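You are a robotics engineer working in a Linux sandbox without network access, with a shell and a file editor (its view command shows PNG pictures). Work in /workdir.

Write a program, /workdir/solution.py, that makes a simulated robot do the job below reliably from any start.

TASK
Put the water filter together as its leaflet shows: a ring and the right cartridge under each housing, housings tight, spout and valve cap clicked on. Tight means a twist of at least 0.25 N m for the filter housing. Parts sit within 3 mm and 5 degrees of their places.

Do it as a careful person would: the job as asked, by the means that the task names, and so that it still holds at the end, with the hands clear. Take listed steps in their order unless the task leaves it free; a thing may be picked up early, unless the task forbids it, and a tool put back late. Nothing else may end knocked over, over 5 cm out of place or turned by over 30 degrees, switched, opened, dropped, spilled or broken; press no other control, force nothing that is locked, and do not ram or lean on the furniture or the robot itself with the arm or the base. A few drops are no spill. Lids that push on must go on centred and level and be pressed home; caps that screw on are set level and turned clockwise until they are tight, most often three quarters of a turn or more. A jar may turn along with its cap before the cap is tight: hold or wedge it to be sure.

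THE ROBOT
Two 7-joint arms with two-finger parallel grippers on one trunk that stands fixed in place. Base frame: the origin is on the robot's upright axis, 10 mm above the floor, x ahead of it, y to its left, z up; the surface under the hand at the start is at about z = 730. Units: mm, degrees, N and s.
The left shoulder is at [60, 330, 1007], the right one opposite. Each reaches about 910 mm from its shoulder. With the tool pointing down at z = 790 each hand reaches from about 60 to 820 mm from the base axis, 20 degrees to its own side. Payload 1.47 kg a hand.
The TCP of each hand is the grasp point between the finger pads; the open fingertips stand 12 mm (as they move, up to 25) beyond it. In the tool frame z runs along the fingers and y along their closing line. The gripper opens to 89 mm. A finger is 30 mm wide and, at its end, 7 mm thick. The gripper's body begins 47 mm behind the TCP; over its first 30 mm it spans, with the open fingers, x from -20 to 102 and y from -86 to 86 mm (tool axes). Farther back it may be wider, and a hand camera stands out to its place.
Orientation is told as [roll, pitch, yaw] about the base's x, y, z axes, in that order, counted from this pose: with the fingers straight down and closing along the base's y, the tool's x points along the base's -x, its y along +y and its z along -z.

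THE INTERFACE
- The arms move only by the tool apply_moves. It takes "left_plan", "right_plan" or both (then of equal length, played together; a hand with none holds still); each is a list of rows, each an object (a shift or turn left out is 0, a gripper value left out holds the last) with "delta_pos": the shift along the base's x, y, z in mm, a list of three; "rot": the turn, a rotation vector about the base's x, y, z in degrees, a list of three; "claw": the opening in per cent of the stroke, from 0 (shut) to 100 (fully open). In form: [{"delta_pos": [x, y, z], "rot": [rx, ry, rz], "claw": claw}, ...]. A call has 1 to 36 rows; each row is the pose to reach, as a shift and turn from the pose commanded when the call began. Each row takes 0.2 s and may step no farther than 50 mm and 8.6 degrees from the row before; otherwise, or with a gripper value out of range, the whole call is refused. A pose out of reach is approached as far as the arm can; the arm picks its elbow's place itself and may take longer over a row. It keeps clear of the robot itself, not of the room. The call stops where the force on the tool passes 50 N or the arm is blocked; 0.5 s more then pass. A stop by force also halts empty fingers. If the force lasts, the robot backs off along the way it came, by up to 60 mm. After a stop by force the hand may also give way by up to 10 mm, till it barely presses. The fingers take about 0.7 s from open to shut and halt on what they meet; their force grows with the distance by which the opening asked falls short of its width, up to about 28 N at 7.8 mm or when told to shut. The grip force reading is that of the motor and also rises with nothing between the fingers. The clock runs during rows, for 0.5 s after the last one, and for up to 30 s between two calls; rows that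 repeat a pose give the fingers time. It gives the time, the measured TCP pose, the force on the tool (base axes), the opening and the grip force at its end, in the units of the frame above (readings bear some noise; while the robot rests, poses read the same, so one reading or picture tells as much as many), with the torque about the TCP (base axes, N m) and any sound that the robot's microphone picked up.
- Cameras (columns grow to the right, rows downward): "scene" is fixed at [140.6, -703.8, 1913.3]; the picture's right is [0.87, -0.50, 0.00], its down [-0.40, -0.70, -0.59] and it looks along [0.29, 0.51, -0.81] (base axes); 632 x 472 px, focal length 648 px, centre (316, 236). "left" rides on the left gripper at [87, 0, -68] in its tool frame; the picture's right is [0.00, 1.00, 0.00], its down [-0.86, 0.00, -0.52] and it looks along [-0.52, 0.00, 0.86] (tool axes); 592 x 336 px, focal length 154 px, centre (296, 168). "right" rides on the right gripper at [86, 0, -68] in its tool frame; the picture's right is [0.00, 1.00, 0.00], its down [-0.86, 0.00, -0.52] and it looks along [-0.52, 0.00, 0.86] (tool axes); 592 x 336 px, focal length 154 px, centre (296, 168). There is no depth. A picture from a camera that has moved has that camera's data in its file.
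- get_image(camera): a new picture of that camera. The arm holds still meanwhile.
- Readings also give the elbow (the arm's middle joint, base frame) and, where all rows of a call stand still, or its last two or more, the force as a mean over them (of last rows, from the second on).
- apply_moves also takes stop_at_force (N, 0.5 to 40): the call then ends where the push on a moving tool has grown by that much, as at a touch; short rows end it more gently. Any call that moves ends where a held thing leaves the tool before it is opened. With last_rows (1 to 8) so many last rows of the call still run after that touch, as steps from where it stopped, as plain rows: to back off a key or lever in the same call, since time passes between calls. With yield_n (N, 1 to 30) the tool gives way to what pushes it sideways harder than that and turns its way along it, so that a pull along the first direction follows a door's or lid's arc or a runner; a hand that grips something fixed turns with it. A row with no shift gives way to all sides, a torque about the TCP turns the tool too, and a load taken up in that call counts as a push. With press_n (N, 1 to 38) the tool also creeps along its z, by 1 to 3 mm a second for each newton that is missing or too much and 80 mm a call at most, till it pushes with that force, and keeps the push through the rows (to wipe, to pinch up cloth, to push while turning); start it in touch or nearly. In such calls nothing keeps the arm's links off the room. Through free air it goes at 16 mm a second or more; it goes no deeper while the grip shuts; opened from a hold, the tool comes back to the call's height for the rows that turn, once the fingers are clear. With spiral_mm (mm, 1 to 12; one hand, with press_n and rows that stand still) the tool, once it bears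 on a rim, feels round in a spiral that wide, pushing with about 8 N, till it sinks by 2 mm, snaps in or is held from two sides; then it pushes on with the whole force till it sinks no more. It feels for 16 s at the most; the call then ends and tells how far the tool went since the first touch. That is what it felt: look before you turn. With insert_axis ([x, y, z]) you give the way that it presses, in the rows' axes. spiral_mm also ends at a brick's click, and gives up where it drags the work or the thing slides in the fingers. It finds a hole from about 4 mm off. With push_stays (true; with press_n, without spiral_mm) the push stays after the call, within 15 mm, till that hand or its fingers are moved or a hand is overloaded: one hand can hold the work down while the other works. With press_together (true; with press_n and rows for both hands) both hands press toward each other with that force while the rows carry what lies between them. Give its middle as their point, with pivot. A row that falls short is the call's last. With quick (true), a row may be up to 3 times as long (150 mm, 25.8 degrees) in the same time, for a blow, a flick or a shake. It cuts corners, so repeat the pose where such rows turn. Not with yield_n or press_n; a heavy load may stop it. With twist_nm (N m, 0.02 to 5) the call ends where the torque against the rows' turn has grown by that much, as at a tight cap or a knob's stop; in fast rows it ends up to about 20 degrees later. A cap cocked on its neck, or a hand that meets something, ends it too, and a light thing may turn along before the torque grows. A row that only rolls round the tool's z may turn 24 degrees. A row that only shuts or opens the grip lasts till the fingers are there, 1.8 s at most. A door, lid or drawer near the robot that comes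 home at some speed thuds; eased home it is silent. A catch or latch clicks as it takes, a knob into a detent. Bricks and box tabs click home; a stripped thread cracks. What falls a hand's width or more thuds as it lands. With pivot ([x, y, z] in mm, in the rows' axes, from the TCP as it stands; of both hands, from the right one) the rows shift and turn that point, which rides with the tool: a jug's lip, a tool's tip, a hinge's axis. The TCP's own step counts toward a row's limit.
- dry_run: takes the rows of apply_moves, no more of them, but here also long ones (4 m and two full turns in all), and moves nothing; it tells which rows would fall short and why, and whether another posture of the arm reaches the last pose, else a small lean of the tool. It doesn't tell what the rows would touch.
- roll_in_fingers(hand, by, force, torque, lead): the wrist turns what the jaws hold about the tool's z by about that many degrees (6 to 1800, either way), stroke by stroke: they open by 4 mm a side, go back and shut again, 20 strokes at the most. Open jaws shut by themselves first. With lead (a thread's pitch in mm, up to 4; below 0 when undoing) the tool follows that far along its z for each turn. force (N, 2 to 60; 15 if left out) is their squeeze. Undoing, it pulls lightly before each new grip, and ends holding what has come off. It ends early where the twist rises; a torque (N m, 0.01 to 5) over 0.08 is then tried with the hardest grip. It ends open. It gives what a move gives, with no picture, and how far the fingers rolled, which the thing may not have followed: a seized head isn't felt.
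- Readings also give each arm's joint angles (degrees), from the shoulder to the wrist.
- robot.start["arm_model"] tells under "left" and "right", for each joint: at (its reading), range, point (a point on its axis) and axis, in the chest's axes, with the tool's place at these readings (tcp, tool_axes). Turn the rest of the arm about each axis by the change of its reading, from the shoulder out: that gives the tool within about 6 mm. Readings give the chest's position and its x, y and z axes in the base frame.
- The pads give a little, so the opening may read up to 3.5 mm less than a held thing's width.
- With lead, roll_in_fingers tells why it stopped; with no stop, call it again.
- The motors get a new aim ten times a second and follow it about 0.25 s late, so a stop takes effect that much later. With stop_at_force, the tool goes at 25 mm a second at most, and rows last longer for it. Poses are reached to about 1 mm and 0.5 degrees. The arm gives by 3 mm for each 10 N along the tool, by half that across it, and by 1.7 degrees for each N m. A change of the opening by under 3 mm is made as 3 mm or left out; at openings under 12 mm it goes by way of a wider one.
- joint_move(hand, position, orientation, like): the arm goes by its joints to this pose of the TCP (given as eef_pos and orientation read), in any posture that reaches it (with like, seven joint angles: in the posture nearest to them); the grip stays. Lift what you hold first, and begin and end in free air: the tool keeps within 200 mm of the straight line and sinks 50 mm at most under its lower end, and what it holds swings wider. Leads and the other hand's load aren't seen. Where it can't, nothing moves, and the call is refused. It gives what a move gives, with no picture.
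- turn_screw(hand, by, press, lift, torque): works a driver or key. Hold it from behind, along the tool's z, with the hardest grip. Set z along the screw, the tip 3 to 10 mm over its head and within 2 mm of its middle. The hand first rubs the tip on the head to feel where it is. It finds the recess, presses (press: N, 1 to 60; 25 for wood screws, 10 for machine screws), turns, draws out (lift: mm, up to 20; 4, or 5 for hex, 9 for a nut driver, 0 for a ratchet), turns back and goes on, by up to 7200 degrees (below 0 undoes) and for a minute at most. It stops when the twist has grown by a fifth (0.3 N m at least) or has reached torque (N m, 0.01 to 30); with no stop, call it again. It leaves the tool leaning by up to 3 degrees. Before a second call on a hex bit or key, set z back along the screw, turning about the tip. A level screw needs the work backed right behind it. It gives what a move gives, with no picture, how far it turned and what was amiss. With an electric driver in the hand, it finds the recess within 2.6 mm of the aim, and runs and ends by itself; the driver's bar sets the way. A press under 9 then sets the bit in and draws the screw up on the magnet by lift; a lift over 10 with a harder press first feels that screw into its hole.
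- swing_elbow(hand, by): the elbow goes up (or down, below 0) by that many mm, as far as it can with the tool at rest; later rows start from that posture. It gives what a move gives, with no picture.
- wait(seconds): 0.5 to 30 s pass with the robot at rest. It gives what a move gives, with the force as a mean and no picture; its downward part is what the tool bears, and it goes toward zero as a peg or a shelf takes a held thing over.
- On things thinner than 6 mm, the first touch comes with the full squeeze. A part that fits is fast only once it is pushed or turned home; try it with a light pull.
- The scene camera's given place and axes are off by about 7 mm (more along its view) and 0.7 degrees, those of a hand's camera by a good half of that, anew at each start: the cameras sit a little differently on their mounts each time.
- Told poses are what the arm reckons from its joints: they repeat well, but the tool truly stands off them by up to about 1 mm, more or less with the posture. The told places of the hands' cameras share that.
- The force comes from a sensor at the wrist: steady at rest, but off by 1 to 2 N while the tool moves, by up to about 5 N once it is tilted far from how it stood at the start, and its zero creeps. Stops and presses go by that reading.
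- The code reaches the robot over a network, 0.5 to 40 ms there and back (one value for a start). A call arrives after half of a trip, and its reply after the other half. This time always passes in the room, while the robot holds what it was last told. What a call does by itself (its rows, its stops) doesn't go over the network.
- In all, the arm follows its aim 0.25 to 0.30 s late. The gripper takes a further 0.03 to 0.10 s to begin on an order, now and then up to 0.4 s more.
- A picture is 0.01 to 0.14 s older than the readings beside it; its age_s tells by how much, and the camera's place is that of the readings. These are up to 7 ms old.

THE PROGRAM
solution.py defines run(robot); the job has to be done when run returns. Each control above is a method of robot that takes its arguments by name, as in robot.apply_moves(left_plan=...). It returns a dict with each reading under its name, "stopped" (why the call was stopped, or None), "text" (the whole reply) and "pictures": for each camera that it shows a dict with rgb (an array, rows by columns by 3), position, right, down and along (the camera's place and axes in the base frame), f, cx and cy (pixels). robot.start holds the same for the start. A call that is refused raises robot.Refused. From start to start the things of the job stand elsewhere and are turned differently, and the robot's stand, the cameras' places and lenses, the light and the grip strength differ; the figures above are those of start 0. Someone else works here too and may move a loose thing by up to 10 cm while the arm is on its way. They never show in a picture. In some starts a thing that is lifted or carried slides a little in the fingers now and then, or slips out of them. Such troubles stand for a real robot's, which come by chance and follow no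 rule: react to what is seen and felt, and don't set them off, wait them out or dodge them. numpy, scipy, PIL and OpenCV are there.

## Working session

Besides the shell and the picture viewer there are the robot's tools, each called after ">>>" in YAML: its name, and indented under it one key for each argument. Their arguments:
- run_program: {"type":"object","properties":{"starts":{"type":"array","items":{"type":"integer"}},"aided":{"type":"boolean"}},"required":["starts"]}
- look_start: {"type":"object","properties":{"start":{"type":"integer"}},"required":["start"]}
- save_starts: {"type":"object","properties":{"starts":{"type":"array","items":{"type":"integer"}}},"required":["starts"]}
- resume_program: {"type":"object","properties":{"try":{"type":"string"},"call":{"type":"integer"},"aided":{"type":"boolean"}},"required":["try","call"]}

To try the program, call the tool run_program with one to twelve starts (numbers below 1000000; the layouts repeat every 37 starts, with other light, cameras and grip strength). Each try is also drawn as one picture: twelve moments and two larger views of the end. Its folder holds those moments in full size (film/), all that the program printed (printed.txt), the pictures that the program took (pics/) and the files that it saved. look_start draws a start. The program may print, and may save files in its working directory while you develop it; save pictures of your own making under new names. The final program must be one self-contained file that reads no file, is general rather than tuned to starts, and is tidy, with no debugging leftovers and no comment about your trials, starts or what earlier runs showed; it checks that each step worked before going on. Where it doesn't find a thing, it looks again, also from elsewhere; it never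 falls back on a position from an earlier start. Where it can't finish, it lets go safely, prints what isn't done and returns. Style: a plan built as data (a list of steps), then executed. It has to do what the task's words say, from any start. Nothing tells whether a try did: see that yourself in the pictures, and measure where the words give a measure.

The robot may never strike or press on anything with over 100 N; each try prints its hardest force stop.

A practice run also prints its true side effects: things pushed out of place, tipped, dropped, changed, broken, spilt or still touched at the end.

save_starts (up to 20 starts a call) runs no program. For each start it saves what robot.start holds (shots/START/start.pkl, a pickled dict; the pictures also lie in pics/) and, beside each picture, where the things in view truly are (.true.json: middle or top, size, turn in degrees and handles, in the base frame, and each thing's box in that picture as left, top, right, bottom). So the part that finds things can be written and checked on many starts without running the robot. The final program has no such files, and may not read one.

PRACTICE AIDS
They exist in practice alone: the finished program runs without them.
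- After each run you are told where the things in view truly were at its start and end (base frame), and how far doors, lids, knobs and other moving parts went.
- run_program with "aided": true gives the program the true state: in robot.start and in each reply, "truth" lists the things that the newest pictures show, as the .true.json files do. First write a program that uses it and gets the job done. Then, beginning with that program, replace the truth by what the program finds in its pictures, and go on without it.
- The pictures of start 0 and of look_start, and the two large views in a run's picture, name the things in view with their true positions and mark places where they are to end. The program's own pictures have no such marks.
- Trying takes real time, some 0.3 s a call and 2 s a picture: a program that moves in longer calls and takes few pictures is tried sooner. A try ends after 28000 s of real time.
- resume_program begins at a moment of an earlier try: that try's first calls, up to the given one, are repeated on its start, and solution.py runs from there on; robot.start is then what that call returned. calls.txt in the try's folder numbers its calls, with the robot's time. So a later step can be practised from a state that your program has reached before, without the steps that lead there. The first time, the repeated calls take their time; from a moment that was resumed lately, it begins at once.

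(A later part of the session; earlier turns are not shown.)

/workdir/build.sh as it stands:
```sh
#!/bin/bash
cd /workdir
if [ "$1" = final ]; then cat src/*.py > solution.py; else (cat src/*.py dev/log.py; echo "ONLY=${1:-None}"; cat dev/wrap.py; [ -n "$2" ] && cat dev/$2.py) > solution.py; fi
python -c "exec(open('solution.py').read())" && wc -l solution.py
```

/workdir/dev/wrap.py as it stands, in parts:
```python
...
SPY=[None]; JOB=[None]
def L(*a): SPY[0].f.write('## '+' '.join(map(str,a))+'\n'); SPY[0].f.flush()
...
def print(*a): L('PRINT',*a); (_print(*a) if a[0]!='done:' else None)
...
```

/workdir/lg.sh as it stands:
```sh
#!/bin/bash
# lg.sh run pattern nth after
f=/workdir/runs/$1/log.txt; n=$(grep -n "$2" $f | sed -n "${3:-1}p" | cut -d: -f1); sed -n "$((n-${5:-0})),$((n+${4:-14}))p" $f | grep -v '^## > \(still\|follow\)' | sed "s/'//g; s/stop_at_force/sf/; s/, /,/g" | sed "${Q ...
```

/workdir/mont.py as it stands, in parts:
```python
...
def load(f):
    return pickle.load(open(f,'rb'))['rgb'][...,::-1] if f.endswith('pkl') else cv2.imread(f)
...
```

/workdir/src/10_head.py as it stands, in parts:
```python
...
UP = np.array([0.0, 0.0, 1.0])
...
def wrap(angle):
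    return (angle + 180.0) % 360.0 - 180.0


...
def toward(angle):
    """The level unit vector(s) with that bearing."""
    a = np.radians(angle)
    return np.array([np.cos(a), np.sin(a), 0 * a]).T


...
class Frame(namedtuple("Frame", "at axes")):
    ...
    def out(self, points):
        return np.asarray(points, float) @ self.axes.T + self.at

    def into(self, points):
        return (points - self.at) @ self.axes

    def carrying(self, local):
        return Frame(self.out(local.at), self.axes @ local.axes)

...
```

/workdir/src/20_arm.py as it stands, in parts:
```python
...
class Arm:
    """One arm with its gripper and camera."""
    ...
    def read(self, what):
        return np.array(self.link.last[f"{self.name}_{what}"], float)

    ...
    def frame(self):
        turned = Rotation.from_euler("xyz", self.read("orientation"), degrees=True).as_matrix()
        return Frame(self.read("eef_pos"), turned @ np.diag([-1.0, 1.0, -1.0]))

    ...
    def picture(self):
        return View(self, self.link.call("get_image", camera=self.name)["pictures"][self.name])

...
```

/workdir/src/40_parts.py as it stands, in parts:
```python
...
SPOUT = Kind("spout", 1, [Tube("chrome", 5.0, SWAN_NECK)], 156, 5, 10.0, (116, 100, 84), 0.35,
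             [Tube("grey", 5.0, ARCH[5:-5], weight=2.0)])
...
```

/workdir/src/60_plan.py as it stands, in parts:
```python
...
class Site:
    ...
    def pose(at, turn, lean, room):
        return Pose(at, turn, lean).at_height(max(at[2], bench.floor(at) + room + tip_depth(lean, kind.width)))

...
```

```bash
cd /workdir && W=210 ./lg.sh 028_start78 '> pick spout' 1 22 0; head -c 1500 runs/028_start78/calls.txt; python - <<'E'
import pickle
s,M=pickle.load(open('runs/028_start78/meta.pkl','rb'))
for m in M[20:40]: print(m['cam'],m['read'][m['cam']+'_wrist_torque'],m['read'][m['cam']+'_force'])
E
```

```text
## > pick spout [ 797.7 -216.6  833.2] ease 15.2 right lean 20/19 roll 4/6 goal [519.1  59.1 782.2]
247 t632 r 19  -> [765.9,-223.0,956.2] [-0.3,20.1,-168.4] F[0.5,0.4,-0.2] Tz-0.01 g49.2/0.0 
248 pic right #50
## < still_there (True,0.82,)
249 t633 r 2  -> [767.5,-224.0,943.0] [0.0,19.8,-168.3] F[0.2,0.1,0.2] Tz0.0 g24.4/0.0 
250 t636 r 13 {sf: 4.0} -> [785.0,-220.4,889.2] [0.1,20.4,-168.2] F[0.3,0.2,0.0] Tz0.0 g24.4/0.1 
251 t637 r 1  -> [785.0,-220.6,888.9] [0.1,20.4,-168.2] F[0.2,0.2,0.0] Tz0.0 g10.0/28.1 
252 t639 r 7 {sf: 7.0} -> [785.0,-220.8,917.5] [0.1,20.5,-168.2] F[0.4,0.1,-0.6] Tz0.0 g10.0/27.9 
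## < pick (([-33.4, -0. ,130.2]),([ 17.3,  0. ,-54.6]))
## > insert 
253 t643 r 17  -> [524.1,44.0,984.2] [-0.1,17.2,-137.3] F[0.6,0.5,0.3] Tz0.01 g0.0/20.6 [heard: thud,STOP 15 (right hand): the held thing left the tool; the commanded pose is now the measured one]
## PRINT spout clicked on: the part has slipped out
254 t645 r 5  -> [515.0,35.5,1022.1] [-0.1,17.2,-137.3] F[0.3,0.4,0.0] Tz0.01 g0.0/20.9 [heard: thud]
## > overview 
255 t647 r 9  -> [470.5,-129.5,1040.3] [0.1,31.3,-169.9] F[0.2,0.5,0.0] Tz-0.02 g88.8/0.1 
256 pic right #51
257 t650 r 12  -> [519.7,-400.2,1040.2] [-0.3,30.8,179.8] F[0.1,0.5,0.2] Tz-0.03 g88.8/0.0 
258 pic right #52
259 t652 r 8  -> [370.6,-439.7,1036.0] [0.3,24.8,-179.8] F[0.4,0.1,0.0] Tz0.0 g88.8/0.2 
260 t654 swing r 0 {by: 71.0672374558003} -> [370.6,-439.3,1036.5] [0.3,24.8,-179.8] F[0.0,0.6,0.4] Tz-0.03 g88.8/0.1 
261 pic right #53
262 t655 r 4  -> [369.9,-440.1,1036.7] [-0.1,25.1,180.0] F[0.3,0.2,0.5] Tz0.0 g88.8/0.0 
1 1.4 s apply_moves
2 2.2 s apply_moves
3 5.3 s joint_move
4 6.7 s apply_moves
5 7.5 s apply_moves
6 10.3 s joint_move
7 13.1 s apply_moves
8 13.1 s get_image
9 15.7 s apply_moves
10 15.7 s get_image
11 17.7 s apply_moves
12 17.7 s get_image
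13 18.9 s apply_moves
14 19.8 s joint_move
15 22.5 s apply_moves
16 22.5 s get_image
17 25.1 s apply_moves
18 25.2 s get_image
19 27.1 s apply_moves
20 27.2 s get_image
21 31.8 s apply_moves
22 33.1 s swing_elbow
23 33.1 s get_image
24 36.1 s apply_moves
25 36.1 s get_image
26 39.1 s apply_moves
27 39.1 s get_image
28 42.1 s apply_moves
29 42.2 s get_image
30 47.6 s apply_moves
31 48.7 s swing_elbow
32 52.5 s joint_move
33 56.7 s apply_moves
34 56.7 s get_image
35 59.7 s apply_moves
36 59.7 s get_image
37 62.7 s apply_moves
38 62.7 s get_image
39 65.7 s apply_moves
40 65.7 s get_image
41 91.2 s apply_moves
42 91.2 s get_image
43 92.4 s apply_moves
44 95.2 s apply_moves
45 96.1 s apply_moves
46 98.1 s apply_moves
47 103.3 s apply_moves
48 103.4 s get_image
49 104.8 s apply_moves
50 105.6 s apply_moves
51 107.5 s apply_moves
52 108.5 s apply_moves
53 109.5 s apply_moves
54 111.7 s apply_moves
55 111.7 s get_image
56 115.9 s apply_moves
57 115.9 s get_image
58 120.5 s apply_moves
59 120.6 s get_image
60 121.7 s apply_moves
61 124.5 s apply_moves
62 125.5 s apply_moves
63 127.5 s apply_moves
64 132.7 s apply_moves
65 132.7 s get_image
66 134.2 s apply_moves
67 135.0 s apply_moves
68 136.7 s apply_moves
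69 137.6 s apply_moves
70 138.6 s apply_left [0.0, 0.01, -0.01] [0.1, 0.0, -0.2]
left [0.0, -0.03, 0.0] [-0.2, 0.1, -0.3]
right [-0.04, -0.07, 0.02] [-0.5, 0.3, -0.1]
right [-0.06, -0.07, -0.04] [-0.5, 0.3, 0.3]
right [0.0, -0.02, -0.01] [-0.1, 0.1, 0.4]
right [-0.04, -0.04, 0.0] [-0.3, 0.3, 0.5]
left [0.03, 0.04, -0.01] [0.2, -0.1, -0.1]
left [0.0, 0.03, -0.01] [0.2, 0.0, -0.4]
left [0.01, 0.02, -0.01] [0.0, 0.0, -0.1]
left [0.01, 0.0, -0.01] [0.0, 0.0, -0.6]
left [-0.01, -0.01, -0.01] [-0.1, 0.1, -0.3]
left [-0.02, 0.0, -0.01] [-0.1, 0.2, -0.9]
left [0.03, 0.02, -0.01] [0.1, -0.1, 0.2]
left [0.01, 0.03, -0.01] [0.2, 0.0, -1.0]
left [0.01, 0.0, -0.01] [0.0, -0.1, -0.4]
left [-0.01, 0.0, -0.01] [0.0, 0.2, -0.3]
left [0.0, 0.01, -0.02] [0.1, 0.1, -0.6]
left [0.01, -0.01, -0.01] [-0.1, 0.1, -0.5]
left [-0.01, 0.01, -0.01] [0.0, 0.1, -0.3]
left [0.01, 0.02, -0.02] [0.1, 0.1, -1.2]
```

```bash
cd /workdir && ls runs/028_start78 runs/028_start78/film; W=200 ./lg.sh 028_start94 '> pick spout' 1 60 0
```

```text
runs/028_start78:
bench269.pkl
bench289.pkl
bench312.pkl
bench331.pkl
bench354.pkl
bench40.pkl
calls.txt
film
film.png
log.txt
meta.pkl
pics
printed.txt
solution.py

runs/028_start78/film:
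00_0s.png
01_25s.png
02_57s.png
03_103s.png
04_133s.png
05_169s.png
06_218s.png
07_272s.png
08_389s.png
09_582s.png
10_757s.png
11_940s.png
## > pick spout [ 662.  -453.3  822.4] ease 8.3 right lean 42/42 roll 123/-104 goal [694.7   5.1 771.4]
244 t631 r 20  -> [646.9,-526.2,940.5] [0.0,42.1,-102.0] F[0.3,0.2,0.6] Tz0.02 g49.2/0.0 
245 t632 swing r 0 {by: 23.87811079041012} -> [646.8,-525.4,940.9] [-0.1,42.1,-101.7] F[0.4,0.0,0.6] Tz0.05 g49.2/0.1 
246 t633 r 2  -> [646.7,-525.5,909.1] [-0.2,42.2,-101.8] F[0.5,0.2,0.7] Tz0.06 g49.2/0.0 
247 pic right #43
## < still_there (True,0.68,)
248 t634 r 2  -> [649.9,-514.8,900.4] [-0.1,41.6,-101.8] F[0.4,-0.1,0.8] Tz0.05 g24.4/0.0 
249 t639 r 21 {sf: 4.0} -> [662.5,-451.9,828.7] [-0.1,42.1,-101.8] F[0.3,-0.2,0.7] Tz0.04 g24.4/0.0 
250 t640 r 1  -> [662.4,-452.2,828.3] [0.5,42.2,-101.4] F[0.5,-0.1,0.4] Tz0.07 g9.7/28.0 
251 t642 r 7 {sf: 7.0} -> [662.5,-452.1,856.3] [-0.1,42.1,-101.8] F[0.7,0.0,-0.1] Tz0.06 g9.7/28.3 
## < pick (([-56.7,  0. , 61.8]),([ 38.8, -0. ,-42.1]))
## > insert 
252 t648 r 25  -> [688.4,0.3,998.2] [-0.2,42.9,130.1] F[0.2,-0.3,0.4] Tz-0.02 g9.7/27.7 
253 t650 r 5  -> [694.5,4.8,907.7] [0.2,42.5,130.4] F[0.4,0.1,0.6] Tz-0.07 g9.7/28.1 
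## > sight_load None
254 pic right #44
## < sight_load (([-56.7,  0. , 61.8]),([ 38.8, -0. ,-42.1]),,)
## < follow_base (([ 611.3,-103.3, 764.4]),41.8,share 1.00,[])
255 t652 r 7 {sf: 4.0} -> [694.3,6.6,879.5] [-0.2,42.8,130.1] F[0.4,-0.1,0.4] Tz-0.05 g9.7/27.8 
256 t653 r 1 {sf: 4.0} -> [694.2,5.7,876.0] [-0.3,42.8,130.0] F[0.6,-0.1,0.3] Tz-0.06 g9.7/27.7 
## > sink 
257 t654 r 9 {sf: 4.0} -> [694.2,5.8,874.1] [0.3,42.5,130.4] F[0.1,0.0,1.5] Tz-0.03 g9.7/27.7 ["STOP 3 (right hand): force
258 t655 r 2  -> [694.2,5.8,874.1] [0.3,42.5,130.4] F[-0.5,-0.3,3.5] Tz-0.04 g9.7/27.5 
259 t656 r 2  -> [694.3,5.9,874.1] [0.3,42.5,130.4] F[-1.6,-0.6,7.1] Tz-0.03 g9.7/28.4 
260 t657 r 2  -> [694.1,5.9,874.2] [0.1,42.6,130.3] F[-0.5,-0.8,6.7] Tz-0.03 g9.7/28.1 
261 t658 r 2  -> [694.0,5.8,874.2] [0.0,42.6,130.2] F[0.5,-0.3,4.3] Tz-0.04 g9.7/27.8 
262 t658 r 2  -> [693.2,5.7,874.3] [0.1,42.6,130.3] F[1.2,-0.3,3.1] Tz-0.03 g9.7/27.7 
263 t659 r 2  -> [692.9,5.2,874.2] [0.3,42.4,130.4] F[-0.4,0.1,2.7] Tz-0.05 g9.7/27.1 
## < sink (np.False_,foot 53.9)
264 t660 r 2  -> [693.2,5.2,878.8] [0.3,42.5,130.4] F[0.3,0.2,0.5] Tz-0.06 g9.7/27.6 
265 t662 r 5  -> [694.5,6.0,923.7] [-0.1,42.8,130.1] F[0.4,-0.1,0.5] Tz-0.05 g9.7/27.9 
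266 t663 r 2  -> [694.1,6.3,908.1] [-0.1,42.8,130.6] F[0.6,0.1,0.3] Tz-0.08 g9.7/27.8 
## > sight_load None
267 pic right #45
## < sight_load (([-56.7,  0. , 61.8]),([ 38.8, -0. ,-42.1]),,)
## < follow_base (([ 611.8,-103. , 764.4]),41.8,share 0.82,[])
## > gauge [-56.7   0.   61.8]
268 t664 r 2  -> [703.1,13.0,907.9] [0.4,42.4,130.5] F[0.7,-0.1,0.3] Tz-0.08 g9.7/27.8 
269 t667 r 16 {sf: 3.0} -> [702.9,13.4,874.3] [-0.1,42.8,130.1] F[0.7,-0.2,1.4] Tz-0.06 g9.7/28.0 ["STOP 14 (right hand): force
270 t668 r 3  -> [703.1,13.8,886.3] [-0.1,42.8,130.2] F[0.1,0.2,0.5] Tz-0.05 g9.7/27.9 
## < gauge [-59.4   0.   64.8]
271 t670 r 4 {sf: 4.0} -> [694.6,6.0,883.2] [-0.1,42.8,130.1] F[0.6,-0.3,0.5] Tz-0.05 g9.7/27.8 
272 t670 r 1 {sf: 4.0} -> [694.9,6.3,879.2] [-0.1,42.8,130.1] F[0.3,-0.3,0.4] Tz-0.03 g9.7/27.9 
## > sink 
273 t672 r 9 {sf: 4.0} -> [695.3,6.3,874.1] [0.3,42.4,130.9] F[0.5,-0.2,1.0] Tz-0.04 g9.7/28.0 ["STOP 5 (right hand): force
274 t673 r 2  -> [695.4,6.3,874.1] [0.3,42.4,130.9] F[-0.4,-0.6,3.8] Tz-0.04 g9.7/27.5 
275 t674 r 2  -> [695.1,6.2,874.1] [0.1,42.5,130.8] F[0.4,-0.7,5.5] Tz-0.05 g9.7/27.5 
276 t675 r 2  -> [695.1,6.3,874.1] [0.1,42.5,130.7] F[-0.2,-1.0,7.8] Tz-0.04 g9.7/27.6 
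277 t676 r 2  -> [694.9,6.2,874.1] [0.0,42.6,130.7] F[1.1,-0.6,4.2] Tz-0.03 g9.7/27.9 
278 t677 r 2  -> [695.0,6.3,874.1] [0.3,42.5,130.9] F[0.7,-0.4,3.4] Tz-0.05 g9.7/28.2 
279 t678 r 2  -> [694.5,6.2,874.4] [0.4,42.4,131.0] F[0.3,-0.2,0.3] Tz-0.04 g9.7/27.6 
## < sink (np.False_,foot 50.1)
280 t678 r 2  -> [694.1,5.9,883.5] [0.4,42.4,131.0] F[0.4,-0.1,0.3] Tz-0.05 g9.7/27.5 
281 t679 r 1 {sf: 4.0} -> [694.6,6.7,883.5] [-0.1,41.4,130.1] F[0.4,0.0,0.4] Tz-0.05 g9.7/28.2 
282 t680 r 1 {sf: 4.0} -> [694.5,6.8,879.3] [-0.1,41.4,130.2] F[0.2,-0.2,0.9] Tz-0.03 g9.7/27.7 
## > sink 
283 t681 r 9 {sf: 4.0} -> [694.7,6.8,873.9] [-0.1,41.4,130.1] F[0.2,-0.1,1.1] Tz-0.04 g9.7/28.3 ["STOP 5 (right hand): force
284 t682 r 2  -> [694.7,6.8,873.9] [-0.1,41.3,130.2] F[-0.4,-0.5,3.5] Tz-0.04 g9.7/27.8 
```

```bash
cd /workdir && python - <<'E'
import pickle,glob
s,M=pickle.load(open('runs/025_start58/meta.pkl','rb'))
for m in M[-4:]:
    print(m['tag'],[t for t in m['truth'] if 'spout' in t['name'] or 'base' in t['name']])
E
cat runs/028_start94/printed.txt | tail -30 | cut -c1-300
```

```text
find_again [{'name': 'filter base', 'centre': [474.0, -138.0, 774.0], 'size': [352.0, 100.0, 56.0], 'yaw': 48.0, 'tilt': 0, 'foot_top_z': [746.0, 802.0]}, {'name': 'swan-neck spout', 'centre': [570.0, 4.0, 858.0], 'size': [90.0, 18.0, 156.0], 'yaw': 45.0, 'tilt': 0, 'foot_top_z': [780.0, 936.0]}]
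find_again [{'name': 'filter base', 'centre': [474.0, -138.0, 774.0], 'size': [352.0, 100.0, 56.0], 'yaw': 48.0, 'tilt': 0, 'foot_top_z': [746.0, 802.0]}, {'name': 'swan-neck spout', 'centre': [570.0, 4.0, 858.0], 'size': [90.0, 18.0, 156.0], 'yaw': 45.0, 'tilt': 0, 'foot_top_z': [780.0, 936.0]}]
pick [{'name': 'filter base', 'centre': [474.0, -138.0, 774.0], 'size': [352.0, 100.0, 56.0], 'yaw': 48.0, 'tilt': 0, 'foot_top_z': [746.0, 802.0]}, {'name': 'swan-neck spout', 'centre': [570.0, 4.0, 858.0], 'size': [90.0, 18.0, 156.0], 'yaw': 45.0, 'tilt': 0, 'foot_top_z': [780.0, 936.0]}]
sight_load [{'name': 'filter base', 'centre': [474.0, -138.0, 774.0], 'size': [352.0, 100.0, 56.0], 'yaw': 48.0, 'tilt': 0, 'foot_top_z': [746.0, 802.0]}, {'name': 'swan-neck spout', 'centre': [567.0, 4.0, 911.0], 'size': [90.0, 18.0, 156.0], 'yaw': 47.0, 'tilt': 1, 'foot_top_z': [832.0, 990.0]}]
spout clicked on: the spout does not go onto its seat
not done: spout clicked on
```

```bash
cd /workdir && cat > dev/d3.py <<'E'
def sp(s,tag):
    if not s.part or s.part.kind is not SPOUT: return
    s.arm.picture(); T=[t for t in SPY[0].truth if 'spout' in t['name']]
    if not T: return
    t=T[0]; f=s.arm.frame.carrying(s.held); e=t['centre']-f.out([36,0,78]); a=toward(s.arm.pose.turn)
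    L('SP',tag,'true-believed ahead %.1f aside %.1f up %.1f | foot z %.1f | tilt %s/%.1f yaw %.1f'%(e@a,e@np.cross(UP,a),e[2],t['foot_top_z'][0]-f.at[2],t['tilt'],f.tilt,wrap(t['yaw']-f.yaw)),'arch-turn %.0f'%wrap(f.yaw-s.arm.pose.turn),'hold',s.held.into(np.zeros(3)))
def after(name):
    o=getattr(Job,name)
    def f(s,*a,**k):
        r=o(s,*a,**k); sp(s,name); return r
    setattr(Job,name,f)
for n in ('pick','sight_load','sink'): after(n)
_bd=Arm.bear_down
def bd(s,*a,**k):
    r=_bd(s,*a,**k); L('W',s.read('force'),s.link.last[s.name+'_wrist_torque']); return r
Arm.bear_down=bd
_sg=Arm.set_gap
def sg(s,g):
    if g==0:
        s.picture(); L('BEFORE',[(t['centre'],t['yaw'],t['tilt'],t['foot_top_z']) for t in SPY[0].truth if 'spout' in t['name']],JOB[0].bench.top)
    _sg(s,g)
    if g==0:
        s.picture(); L('AFTER',[(t['centre'],t['yaw'],t['tilt'],t['foot_top_z']) for t in SPY[0].truth if 'spout' in t['name']])
Arm.set_gap=sg
ATTEMPTS=4
E
./build.sh "[10]" d3
```

```text
2159 solution.py
```

>>> run_program:
  starts: [94,84,92,83,109,110]
  aided: true

```text
start 94: the program ran to its end; ended at 188 s after 123 calls; force stops 0; side effects: none; picture: runs/029_start94/film.png
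truly, at the start (base frame, mm): filter base middle [614.0, -103.0, 765.0], turned 41.0 degrees; cotton cartridge middle [700.0, 138.0, 791.0], turned 83.0 degrees; carbon cartridge middle [797.0, 138.0, 791.0], turned -97.0 degrees; ceramic cartridge middle [530.0, 197.0, 783.0], turned 5.0 degrees; sealing ring middle [505.0, -333.0, 755.0], turned -102.0 degrees; sealing ring middle [593.0, -351.0, 755.0], turned -102.0 degrees; sealing ring middle [681.0, -369.0, 755.0], turned -102.0 degrees; filter housing middle [628.0, 244.0, 793.0], turned -97.0 degrees; filter housing middle [718.0, 233.0, 793.0], turned -97.0 degrees; filter housing middle [807.0, 222.0, 793.0], turned -97.0 degrees; swan-neck spout middle [627.0, -445.0, 823.0], turned 168.0 degrees; valve cap middle [448.0, -393.0, 754.0], turned -13.0 degrees; seal board middle [585.0, -391.0, 751.0], turned -102.0 degrees
truly, at the end (base frame, mm): filter base middle [613.0, -103.0, 765.0], turned 41.0 degrees; cotton cartridge middle [700.0, 138.0, 791.0], turned 83.0 degrees; carbon cartridge middle [797.0, 138.0, 791.0], turned -97.0 degrees; ceramic cartridge middle [530.0, 197.0, 783.0], turned 5.0 degrees; sealing ring middle [503.0, -333.0, 755.0], turned -102.0 degrees; sealing ring middle [591.0, -351.0, 755.0], turned -102.0 degrees; sealing ring middle [679.0, -370.0, 755.0], turned -102.0 degrees; filter housing middle [628.0, 244.0, 793.0], turned -97.0 degrees; filter housing middle [718.0, 233.0, 793.0], turned -97.0 degrees; filter housing middle [807.0, 222.0, 793.0], turned -97.0 degrees; swan-neck spout middle [724.0, 29.0, 847.0], turned 42.0 degrees; valve cap middle [447.0, -393.0, 754.0], turned -13.0 degrees; seal board middle [583.0, -390.0, 751.0], turned -102.0 degrees

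start 84: the program ran to its end; ended at 214 s after 128 calls; force stops 0; side effects: none; picture: runs/029_start84/film.png
truly, at the start (base frame, mm): filter base middle [623.0, -137.0, 774.0], turned 60.0 degrees; cotton cartridge middle [653.0, 122.0, 800.0], turned -66.0 degrees; carbon cartridge middle [746.0, 106.0, 800.0], turned -116.0 degrees; ceramic cartridge middle [573.0, 112.0, 800.0], turned -33.0 degrees; sealing ring middle [601.0, -441.0, 764.0], turned -82.0 degrees; sealing ring middle [691.0, -429.0, 764.0], turned -82.0 degrees; sealing ring middle [780.0, -417.0, 764.0], turned -82.0 degrees; filter housing middle [545.0, 200.0, 802.0], turned -88.0 degrees; filter housing middle [635.0, 204.0, 802.0], turned -88.0 degrees; filter housing middle [725.0, 208.0, 802.0], turned -88.0 degrees; swan-neck spout middle [754.0, -506.0, 832.0], turned -172.0 degrees; valve cap middle [501.0, -449.0, 756.0], turned 58.0 degrees; cartridge board middle [637.0, 164.0, 750.0], turned -88.0 degrees
truly, at the end (base frame, mm): filter base middle [623.0, -137.0, 774.0], turned 60.0 degrees; cotton cartridge middle [653.0, 122.0, 800.0], turned -66.0 degrees; carbon cartridge middle [746.0, 106.0, 800.0], turned -116.0 degrees; ceramic cartridge middle [573.0, 112.0, 800.0], turned -33.0 degrees; sealing ring middle [597.0, -440.0, 764.0], turned -83.0 degrees; sealing ring middle [686.0, -429.0, 764.0], turned -83.0 degrees; sealing ring middle [775.0, -418.0, 764.0], turned -83.0 degrees; filter housing middle [545.0, 200.0, 802.0], turned -88.0 degrees; filter housing middle [635.0, 204.0, 802.0], turned -88.0 degrees; filter housing middle [725.0, 208.0, 802.0], turned -88.0 degrees; swan-neck spout middle [683.0, 24.0, 857.0],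 turned 61.0 degrees; valve cap middle [501.0, -449.0, 756.0], turned 58.0 degrees; seal board middle [691.0, -468.0, 760.0], turned -83.0 degrees; peg middle [738.0, 473.0, 787.0], turned -89.0 degrees
spout clicked on: the spout has moved

start 92: the program ran to its end; ended at 220 s after 135 calls; force stops 0; side effects: none; picture: runs/029_start92/film.png
truly, at the start (base frame, mm): filter base middle [632.0, 6.0, 764.0], turned -31.0 degrees; cotton cartridge middle [652.0, 203.0, 790.0], turned 103.0 degrees; carbon cartridge middle [756.0, 215.0, 790.0], turned -93.0 degrees; ceramic cartridge middle [493.0, 210.0, 782.0], turned -175.0 degrees; sealing ring middle [545.0, -298.0, 754.0], turned -96.0 degrees; sealing ring middle [635.0, -307.0, 754.0], turned -96.0 degrees; sealing ring middle [724.0, -317.0, 754.0], turned -96.0 degrees; filter housing middle [580.0, 308.0, 792.0], turned -93.0 degrees; filter housing middle [670.0, 304.0, 792.0], turned -93.0 degrees; filter housing middle [760.0, 300.0, 792.0], turned -93.0 degrees; swan-neck spout middle [678.0, -397.0, 822.0], turned 174.0 degrees; valve cap middle [458.0, -336.0, 746.0], turned 102.0 degrees; cartridge board middle [668.0, 264.0, 740.0], turned -93.0 degrees; seal board middle [631.0, -347.0, 750.0], turned -96.0 degrees
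truly, at the end (base frame, mm): filter base middle [632.0, 6.0, 764.0], turned -31.0 degrees; cotton cartridge middle [652.0, 203.0, 790.0], turned 103.0 degrees; carbon cartridge middle [756.0, 215.0, 790.0], turned -93.0 degrees; ceramic cartridge middle [493.0, 210.0, 782.0], turned -175.0 degrees; sealing ring middle [545.0, -298.0, 754.0], turned -96.0 degrees; sealing ring middle [634.0, -307.0, 754.0], turned -96.0 degrees; sealing ring middle [724.0, -317.0, 754.0], turned -96.0 degrees; filter housing middle [580.0, 308.0, 792.0], turned -93.0 degrees; filter housing middle [670.0, 304.0, 792.0], turned -93.0 degrees; filter housing middle [760.0, 300.0, 792.0], turned -93.0 degrees; swan-neck spout middle [791.0, -59.0, 846.0], turned -32.0 degrees; valve cap middle [458.0, -336.0, 746.0], turned 102.0 degrees; seal board middle [630.0, -347.0, 750.0], turned -96.0 degrees
spout clicked on: the spout has moved

start 83: the program ran to its end; ended at 638 s after 459 calls; force stops 0; side effects: none; picture: runs/029_start83/film.png
truly, at the start (base frame, mm): filter base middle [580.0, -193.0, 767.0], turned -5.0 degrees; cotton cartridge middle [604.0, 124.0, 793.0], turned 75.0 degrees; carbon cartridge middle [689.0, 100.0, 793.0], turned -92.0 degrees; ceramic cartridge middle [509.0, 108.0, 793.0], turned -92.0 degrees; sealing ring middle [489.0, -397.0, 757.0], turned -92.0 degrees; sealing ring middle [579.0, -400.0, 757.0], turned -92.0 degrees; sealing ring middle [669.0, -404.0, 757.0], turned -92.0 degrees; filter housing middle [447.0, 179.0, 772.0], turned -179.0 degrees; filter housing middle [603.0, 189.0, 795.0], turned -92.0 degrees; filter housing middle [693.0, 185.0, 795.0], turned -92.0 degrees; swan-neck spout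 middle [628.0, -488.0, 825.0], turned 178.0 degrees; valve cap middle [455.0, -597.0, 749.0], turned 13.0 degrees; cartridge board middle [601.0, 149.0, 743.0], turned -92.0 degrees; seal board middle [577.0, -440.0, 753.0], turned -92.0 degrees
truly, at the end (base frame, mm): filter base middle [580.0, -193.0, 767.0], turned -5.0 degrees; cotton cartridge middle [604.0, 124.0, 793.0], turned 75.0 degrees; carbon cartridge middle [689.0, 100.0, 793.0], turned -92.0 degrees; ceramic cartridge middle [509.0, 108.0, 793.0], turned -92.0 degrees; sealing ring middle [487.0, -396.0, 757.0], turned -93.0 degrees; sealing ring middle [577.0, -400.0, 757.0], turned -93.0 degrees; sealing ring middle [666.0, -404.0, 757.0], turned -93.0 degrees; filter housing middle [447.0, 179.0, 772.0], turned -179.0 degrees; filter housing middle [603.0, 189.0, 795.0], turned -92.0 degrees; filter housing middle [693.0, 185.0, 795.0], turned -92.0 degrees; swan-neck spout middle [751.0, -182.0, 850.0], turned -5.0 degrees; valve cap middle [455.0, -597.0, 749.0], turned 13.0 degrees; seal board middle [575.0, -440.0, 753.0], turned -93.0 degrees
spout clicked on: the spout does not go onto its seat

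start 109: the program ran to its end; ended at 190 s after 121 calls; force stops 0; side effects: none; picture: runs/029_start109/film.png
truly, at the start (base frame, mm): filter base middle [603.0, -91.0, 768.0], turned 46.0 degrees; cotton cartridge middle [644.0, 139.0, 794.0], turned -89.0 degrees; carbon cartridge middle [751.0, 132.0, 794.0], turned 33.0 degrees; ceramic cartridge middle [466.0, 127.0, 786.0], turned -56.0 degrees; sealing ring middle [577.0, -385.0, 758.0], turned -99.0 degrees; sealing ring middle [666.0, -399.0, 758.0], turned -99.0 degrees; sealing ring middle [755.0, -413.0, 758.0], turned -99.0 degrees; filter housing middle [493.0, 223.0, 773.0], turned 179.0 degrees; filter housing middle [643.0, 224.0, 796.0], turned -89.0 degrees; filter housing middle [733.0, 225.0, 796.0], turned -89.0 degrees; swan-neck spout middle [704.0, -491.0, 826.0], turned 171.0 degrees; valve cap middle [548.0, -490.0, 758.0], turned -40.0 degrees; seal board middle [659.0, -438.0, 754.0], turned -99.0 degrees; cartridge board middle [644.0, 184.0, 744.0], turned -89.0 degrees
truly, at the end (base frame, mm): filter base middle [602.0, -90.0, 768.0], turned 46.0 degrees; cotton cartridge middle [644.0, 139.0, 794.0], turned -89.0 degrees; carbon cartridge middle [751.0, 132.0, 794.0], turned 33.0 degrees; ceramic cartridge middle [466.0, 127.0, 786.0], turned -56.0 degrees; sealing ring middle [577.0, -385.0, 758.0], turned -99.0 degrees; sealing ring middle [666.0, -399.0, 758.0], turned -99.0 degrees; sealing ring middle [755.0, -414.0, 758.0], turned -99.0 degrees; filter housing middle [493.0, 223.0, 773.0], turned 179.0 degrees; filter housing middle [643.0, 224.0, 796.0], turned -89.0 degrees; filter housing middle [733.0, 225.0, 796.0], turned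 -89.0 degrees; swan-neck spout middle [701.0, 50.0, 851.0], turned 47.0 degrees; valve cap middle [548.0, -491.0, 758.0], turned -40.0 degrees; seal board middle [660.0, -439.0, 754.0], turned -99.0 degrees

start 110: the program ran to its end; ended at 185 s after 117 calls; force stops 0; side effects: none; picture: runs/029_start110/film.png
truly, at the start (base frame, mm): filter base middle [521.0, -33.0, 774.0], turned 26.0 degrees; cotton cartridge middle [541.0, 198.0, 800.0], turned 85.0 degrees; carbon cartridge middle [657.0, 181.0, 800.0], turned -97.0 degrees; ceramic cartridge middle [461.0, 216.0, 800.0], turned -126.0 degrees; sealing ring middle [437.0, -303.0, 764.0], turned -102.0 degrees; sealing ring middle [525.0, -322.0, 764.0], turned -102.0 degrees; sealing ring middle [613.0, -340.0, 764.0], turned -102.0 degrees; filter housing middle [489.0, 287.0, 802.0], turned -97.0 degrees; filter housing middle [578.0, 277.0, 802.0], turned -97.0 degrees; filter housing middle [667.0, 266.0, 802.0], turned -97.0 degrees; swan-neck spout middle [559.0, -415.0, 832.0], turned 168.0 degrees; valve cap middle [328.0, -387.0, 756.0], turned 38.0 degrees; cartridge board middle [573.0, 237.0, 750.0], turned -97.0 degrees; seal board middle [517.0, -361.0, 760.0], turned -102.0 degrees
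truly, at the end (base frame, mm): filter base middle [521.0, -33.0, 774.0], turned 26.0 degrees; cotton cartridge middle [541.0, 198.0, 800.0], turned 85.0 degrees; carbon cartridge middle [657.0, 181.0, 800.0], turned -97.0 degrees; ceramic cartridge middle [461.0, 216.0, 800.0], turned -126.0 degrees; sealing ring middle [436.0, -303.0, 764.0], turned -102.0 degrees; sealing ring middle [524.0, -321.0, 764.0], turned -102.0 degrees; sealing ring middle [612.0, -340.0, 764.0], turned -102.0 degrees; filter housing middle [489.0, 287.0, 802.0], turned -97.0 degrees; filter housing middle [578.0, 277.0, 802.0], turned -97.0 degrees; filter housing middle [667.0, 266.0, 802.0], turned -97.0 degrees; swan-neck spout middle [664.0, 64.0, 856.0], turned 26.0 degrees; valve cap middle [328.0, -387.0, 756.0], turned 38.0 degrees; seal board middle [516.0, -360.0, 760.0], turned -102.0 degrees; cartridge board middle [573.0, 237.0, 750.0], turned -97.0 degrees; peg middle [715.0, 532.0, 787.0], turned -97.0 degrees; thumb nut middle [718.0, 477.0, 762.0], turned -97.0 degrees
```

```bash
cd /workdir && for s in 94 84 92 109 110; do echo == $s; grep -E "^## (SP|BEFORE|AFTER|> pick|< sink|< follow)" runs/029_start$s/log.txt | sed 's/## //; s/true-believed//; s/array//g; s/np\.//g; s/\.0\([],]\)/\1/g' | cut -c1-150; done; echo == 83;  grep -E "^## (SP|BEFORE|AFTER|> pick|< sink|< follow)" runs/029_start83/log.txt | sed 's/## //; s/true-believed//; s/array//g; s/np\.//g; s/\.0\([],]\)/\1/g' | cut -c1-150 | head -24
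```

```text
== 94
> pick spout [ 661.9 -453.3  822.3] ease 7.3 right lean 42/42 roll 124/-103 goal [697.5   4.5 771.3]
BEFORE [([627, -445, 823], 168, 1, [744, 902])] 736.3038006482032
AFTER [([627, -446, 824], 169, 1, [745, 903])]
SP pick  ahead -0.1 aside -0.4 up 1.9 | foot z 0.9 | tilt 1/0.7 yaw 0.4 arch-turn 89 hold [-0.  0. 84.]
SP sight_load  ahead 0.4 aside -0.1 up 1.3 | foot z 0.2 | tilt 1/0.2 yaw 0.6 arch-turn 89 hold [-0.  0. 84.]
< follow_base (([ 612.8, -103.7,  764.3]), '41.5', 'share 0.99', [([614, -103, 765], 41.0)])
< sink (True_, 'foot 33.9')
SP sink  ahead 0.5 aside -0.3 up 0.8 | foot z 0.8 | tilt 1/0.1 yaw 0.7 arch-turn 89 hold [-0.  0. 84.]
> pick spout [697.4   5.9 849.3] ease 15.1 right lean 20/21 roll 19/19 goal [696.4   5.  771.3]
BEFORE [([723, 29, 848], 42, 0, [770, 927])] 736.3038006482032
AFTER [([724, 29, 849], 42, 0, [770, 927])]
SP pick  ahead 0.3 aside 1.0 up -0.2 | foot z -0.7 | tilt 0/0.7 yaw 0.3 arch-turn 0 hold [  7.8   0.  134.9]
SP sight_load  ahead 0.4 aside 1.1 up -0.7 | foot z -1.7 | tilt 1/0.1 yaw 0.3 arch-turn 0 hold [  7.8   0.  134.9]
< follow_base (([ 612.1, -104.6,  764.3]), '41.5', 'share 0.96', [([613, -103, 765], 41.0)])
< sink (True_, 'foot 35.5')
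SP sink  ahead 0.3 aside 0.0 up 0.2 | foot z -0.8 | tilt 1/0.1 yaw 0.8 arch-turn 0 hold [  7.8   0.  134.9]
== 84
> pick spout [ 789.2 -500.9  831.4] ease 6.8 right lean 42/42 roll -97/110 goal [666.1  -6.1 780.4]
> pick spout [ 788.7 -500.4  831.4] ease 7.2 right lean 42/42 roll -98/110 goal [666.1  -6.1 780.4]
BEFORE [([754, -506, 832], -172, 1, [753, 911])] 745.4494597756832
AFTER [([751, -506, 833], -172, 1, [754, 912])]
SP pick  ahead 1.0 aside 0.1 up 1.2 | foot z 1.2 | tilt 1/0.1 yaw 1.7 arch-turn -90 hold [ 0.  -0.  84.2]
SP sight_load  ahead -4.1 aside -1.3 up 3.1 | foot z 2.0 | tilt 1/0.3 yaw 1.8 arch-turn -90 hold [ 0.  -0.  84.2]
< follow_base (([ 620.3, -134.9,  773.4]), '60.7', 'share 0.94', [([623, -137, 774], 60.0)])
< sink (True_, 'foot 38.0')
SP sink  ahead -4.3 aside -0.5 up 3.6 | foot z 2.5 | tilt 1/0.1 yaw 1.7 arch-turn -90 hold [ 0.  -0.  84.2]
> pick spout [664.8  -4.3 858.4] ease 15.5 right lean 10/11 roll -11/37 goal [663.5  -4.7 780.4]
BEFORE [([700, 5, 858], 21, 0, [780, 936])] 745.4494597756832
AFTER [([700, 4, 858], 19, 0, [780, 936])]
SP pick  ahead 0.4 aside -2.9 up 0.6 | foot z -1.2 | tilt 0/1.2 yaw -1.1 arch-turn 0 hold [  7.3   0.  135.1]
SP sight_load  ahead -1.3 aside -3.4 up 0.1 | foot z -0.8 | tilt 2/0.2 yaw -1.4 arch-turn -0 hold [  7.3   0.  135.1]
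< follow_base (([ 620.1, -137.5,  773.4]), '60.3', 'share 0.97', [([623, -137, 774], 60.0)])
< sink (True_, 'foot 36.8')
SP sink  ahead -1.2 aside -2.6 up 0.8 | foot z -1.2 | tilt 2/0.2 yaw 0.1 arch-turn -0 hold [  7.3   0.  135.1]
== 92
> pick spout [ 715.4 -400.3  821.3] ease 7.0 right lean 42/42 roll -118/79 goal [762.6 -38.7 770.3]
> pick spout [ 715.4 -400.3  821.3] ease 7.7 right lean 42/42 roll -118/79 goal [762.6 -38.7 770.3]
BEFORE [([678, -397, 822], 174, 1, [743, 901])] 735.3491196351921
AFTER [([680, -397, 823], 174, 1, [744, 901])]
SP pick  ahead -0.2 aside -0.5 up 2.2 | foot z 1.2 | tilt 1/0.3 yaw -1.2 arch-turn -90 hold [ 0.  -0.3 84.3]
SP sight_load  ahead -0.7 aside 1.0 up -0.1 | foot z -0.1 | tilt 0/0.1 yaw -0.4 arch-turn -90 hold [ 0.  -0.3 84.3]
< follow_base (([634.4,   6.2, 763.3]), '-30.7', 'share 0.65', [([632, 6, 764], -31.0)])
< sink (True_, 'foot 34.0')
SP sink  ahead -0.4 aside 1.0 up 0.7 | foot z 0.7 | tilt 0/0.2 yaw -1.1 arch-turn -90 hold [ 0.  -0.3 84.3]
> pick spout [764.6 -41.  848.3] ease 13.3 right lean 42/43 roll -84/-86 goal [763.4 -40.3 770.3]
BEFORE [([791, -59, 848], -32, 0, [769, 926])] 735.3491196351921
AFTER [([791, -59, 848], -32, 0, [770, 926])]
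SP pick  ahead -5.6 aside -1.8 up 0.4 | foot z -0.3 | tilt 1/1.2 yaw -1.0 arch-turn 0 hold [  6.9   0.  136. ]
SP sight_load  ahead -4.9 aside -1.7 up 0.4 | foot z -0.4 | tilt 2/0.3 yaw -0.4 arch-turn 0 hold [  6.9   0.  136. ]
< follow_base (([632.6,   7.3, 763.3]), '-30.5', 'share 1.00', [([632, 6, 764], -31.0)])
< sink (True_, 'foot 37.8')
SP sink  ahead -4.6 aside -2.0 up 0.7 | foot z -1.1 | tilt 3/0.3 yaw -0.9 arch-turn -0 hold [  6.9   0.  136. ]
== 109
> pick spout [ 738.3 -497.1  827. ] ease 13.1 right lean 20/19 roll 9/-76 goal [676.4  23.4 776. ]
BEFORE [([704, -491, 826], 171, 1, [747, 905])] 741.0333560145565
AFTER [([705, -492, 826], 170, 1, [748, 905])]
SP pick  ahead 3.5 aside -1.1 up 0.3 | foot z -1.9 | tilt 1/1.9 yaw -2.2 arch-turn -180 hold [  7.8   0.  134.9]
SP sight_load  ahead 6.2 aside -0.2 up 0.2 | foot z -1.6 | tilt 2/0.3 yaw -1.7 arch-turn -180 hold [  7.8   0.  134.9]
< follow_base (([600.6, -89.5, 769. ]), '45.8', 'share 0.92', [([603, -91, 768], 46.0)])
< sink (True_, 'foot 35.8')
SP sink  ahead 5.0 aside -0.7 up 1.3 | foot z -0.9 | tilt 2/0.3 yaw -1.7 arch-turn -180 hold [  7.8   0.  134.9]
> pick spout [674.8  25.9 854. ] ease 9.6 right lean 30/31 roll 93/-55 goal [675.9  25.1 776. ]
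BEFORE [([648, 44, 852], 145, 0, [774, 930])] 741.0333560145565
AFTER [([648, 45, 852], 144, 0, [774, 930])]
SP pick  ahead -3.2 aside -0.3 up -2.0 | foot z -1.9 | tilt 1/0.2 yaw 0.6 arch-turn 42 hold [ -0.5   0.5 100.2]
SP sight_load  ahead 0.4 aside -2.9 up -2.6 | foot z -2.5 | tilt 1/0.4 yaw 1.3 arch-turn 42 hold [ -0.5   0.5 100.2]
< follow_base (([600.2, -88.9, 769. ]), '45.9', 'share 1.00', [([602, -90, 768], 46.0)])
< sink (True_, 'foot 35.7')
SP sink  ahead 0.0 aside -2.3 up -1.6 | foot z -2.7 | tilt 0/0.2 yaw 1.4 arch-turn 42 hold [ -0.5   0.5 100.2]
== 110
> pick spout [ 593.9 -423.1  831.8] ease 8.8 right lean -42/-42 roll 44/-75 goal [632.1  49.  780.8]
BEFORE [([559, -415, 832], 168, 1, [753, 911])] 745.8368578058346
AFTER [([560, -416, 833], 168, 1, [754, 911])]
SP pick  ahead 1.0 aside -0.6 up 0.6 | foot z 0.6 | tilt 1/0.5 yaw 1.2 arch-turn 104 hold [ 0.1  0.5 83.6]
SP sight_load  ahead 0.8 aside -1.1 up 0.8 | foot z -0.2 | tilt 1/0.1 yaw 1.2 arch-turn 104 hold [ 0.1  0.5 83.6]
< follow_base (([522.2, -33.8, 773.8]), '25.7', 'share 0.96', [([521, -33, 774], 26.0)])
< sink (True_, 'foot 34.3')
SP sink  ahead -0.6 aside -1.3 up 0.9 | foot z -0.1 | tilt 1/0.2 yaw 1.8 arch-turn 104 hold [ 0.1  0.5 83.6]
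> pick spout [633.5  48.7 858.8] ease 15.5 right lean 10/11 roll -6/-9 goal [632.3  48.  780.8]
BEFORE [([664, 64, 858], 27, 0, [779, 936])] 745.8368578058346
AFTER [([663, 65, 858], 27, 0, [779, 936])]
SP pick  ahead -1.3 aside -0.5 up -0.8 | foot z -1.3 | tilt 0/0.9 yaw -0.8 arch-turn 0 hold [  6.7   0.  135.6]
SP sight_load  ahead -0.7 aside -0.4 up -0.4 | foot z -1.3 | tilt 1/0.4 yaw -0.7 arch-turn 0 hold [  6.7   0.  135.6]
< follow_base (([519.6, -33.9, 773.8]), '25.6', 'share 0.89', [([521, -33, 774], 26.0)])
< sink (True_, 'foot 35.7')
SP sink  ahead -0.8 aside 0.0 up -0.5 | foot z -1.5 | tilt 1/0.1 yaw -0.8 arch-turn 0 hold [  6.7   0.  135.6]
== 83
> pick spout [ 663.9 -489.5  824.8] ease 9.4 right lean 42/42 roll -118/109 goal [ 716.5 -178.5  773.8]
BEFORE [([628, -488, 825], 178, 1, [746, 904])] 738.8114931948606
AFTER [([627, -488, 826], 178, 1, [747, 905])]
SP pick  ahead -1.8 aside 0.6 up 0.2 | foot z -0.6 | tilt 1/0.7 yaw -0.7 arch-turn -90 hold [-0.  -0.4 83.9]
SP sight_load  ahead -3.5 aside 0.2 up -0.5 | foot z -1.3 | tilt 2/0.5 yaw 2.1 arch-turn -90 hold [-0.  -0.4 83.9]
< follow_base (([ 580. , -193. ,  766.8]), '-5.1', 'share 0.70', [([580, -193, 767], -5.0)])
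< sink (False_, 'foot 54.9')
SP sink  ahead -6.0 aside 0.8 up -1.8 | foot z -2.7 | tilt 2/0.3 yaw 5.1 arch-turn -90 hold [-0.  -0.4 83.9]
SP sight_load  ahead -6.2 aside 0.8 up -1.9 | foot z -3.0 | tilt 3/0.2 yaw 5.2 arch-turn -90 hold [-0.  -0.4 83.9]
< follow_base (([ 580. , -192.8,  766.8]), '-5.1', 'share 0.71', [([580, -193, 767], -5.0)])
< sink (False_, 'foot 50.6')
SP sink  ahead -6.3 aside 0.6 up 2.6 | foot z 1.6 | tilt 3/0.2 yaw 4.7 arch-turn -90 hold [-0.  -0.3 88.4]
< sink (False_, 'foot 50.7')
SP sink  ahead -5.6 aside 0.9 up 2.7 | foot z 1.5 | tilt 1/0.4 yaw 4.8 arch-turn -90 hold [ 0.   0.2 88.4]
< sink (True_, 'foot 32.6')
SP sink  ahead -6.9 aside 0.2 up 2.7 | foot z 1.6 | tilt 4/0.2 yaw 4.6 arch-turn -90 hold [-0.  -0.9 88.4]
< sink (False_, 'foot 50.6')
SP sink  ahead -4.2 aside 0.2 up 2.5 | foot z 1.6 | tilt 1/0.3 yaw 4.8 arch-turn -90 hold [ 0.   0.8 88.5]
< sink (True_, 'foot 33.2')
SP sink  ahead -8.2 aside 0.4 up 3.0 | foot z 1.9 | tilt 6/0.3 yaw 4.8 arch-turn -90 hold [-0.  -1.5 88.5]
< sink (False_, 'foot 51.4')
SP sink  ahead -5.6 aside 0.9 up 1.7 | foot z 0.8 | tilt 1/0.1 yaw 6.4 arch-turn -90 hold [ 0.   1.4 88.7]
< sink (True_, 'foot 33.5')
SP sink  ahead -10.1 aside 0.4 up 2.6 | foot z 1.7 | tilt 8/0.3 yaw 6.8 arch-turn -90 hold [-0.  -2.  88.7]
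```

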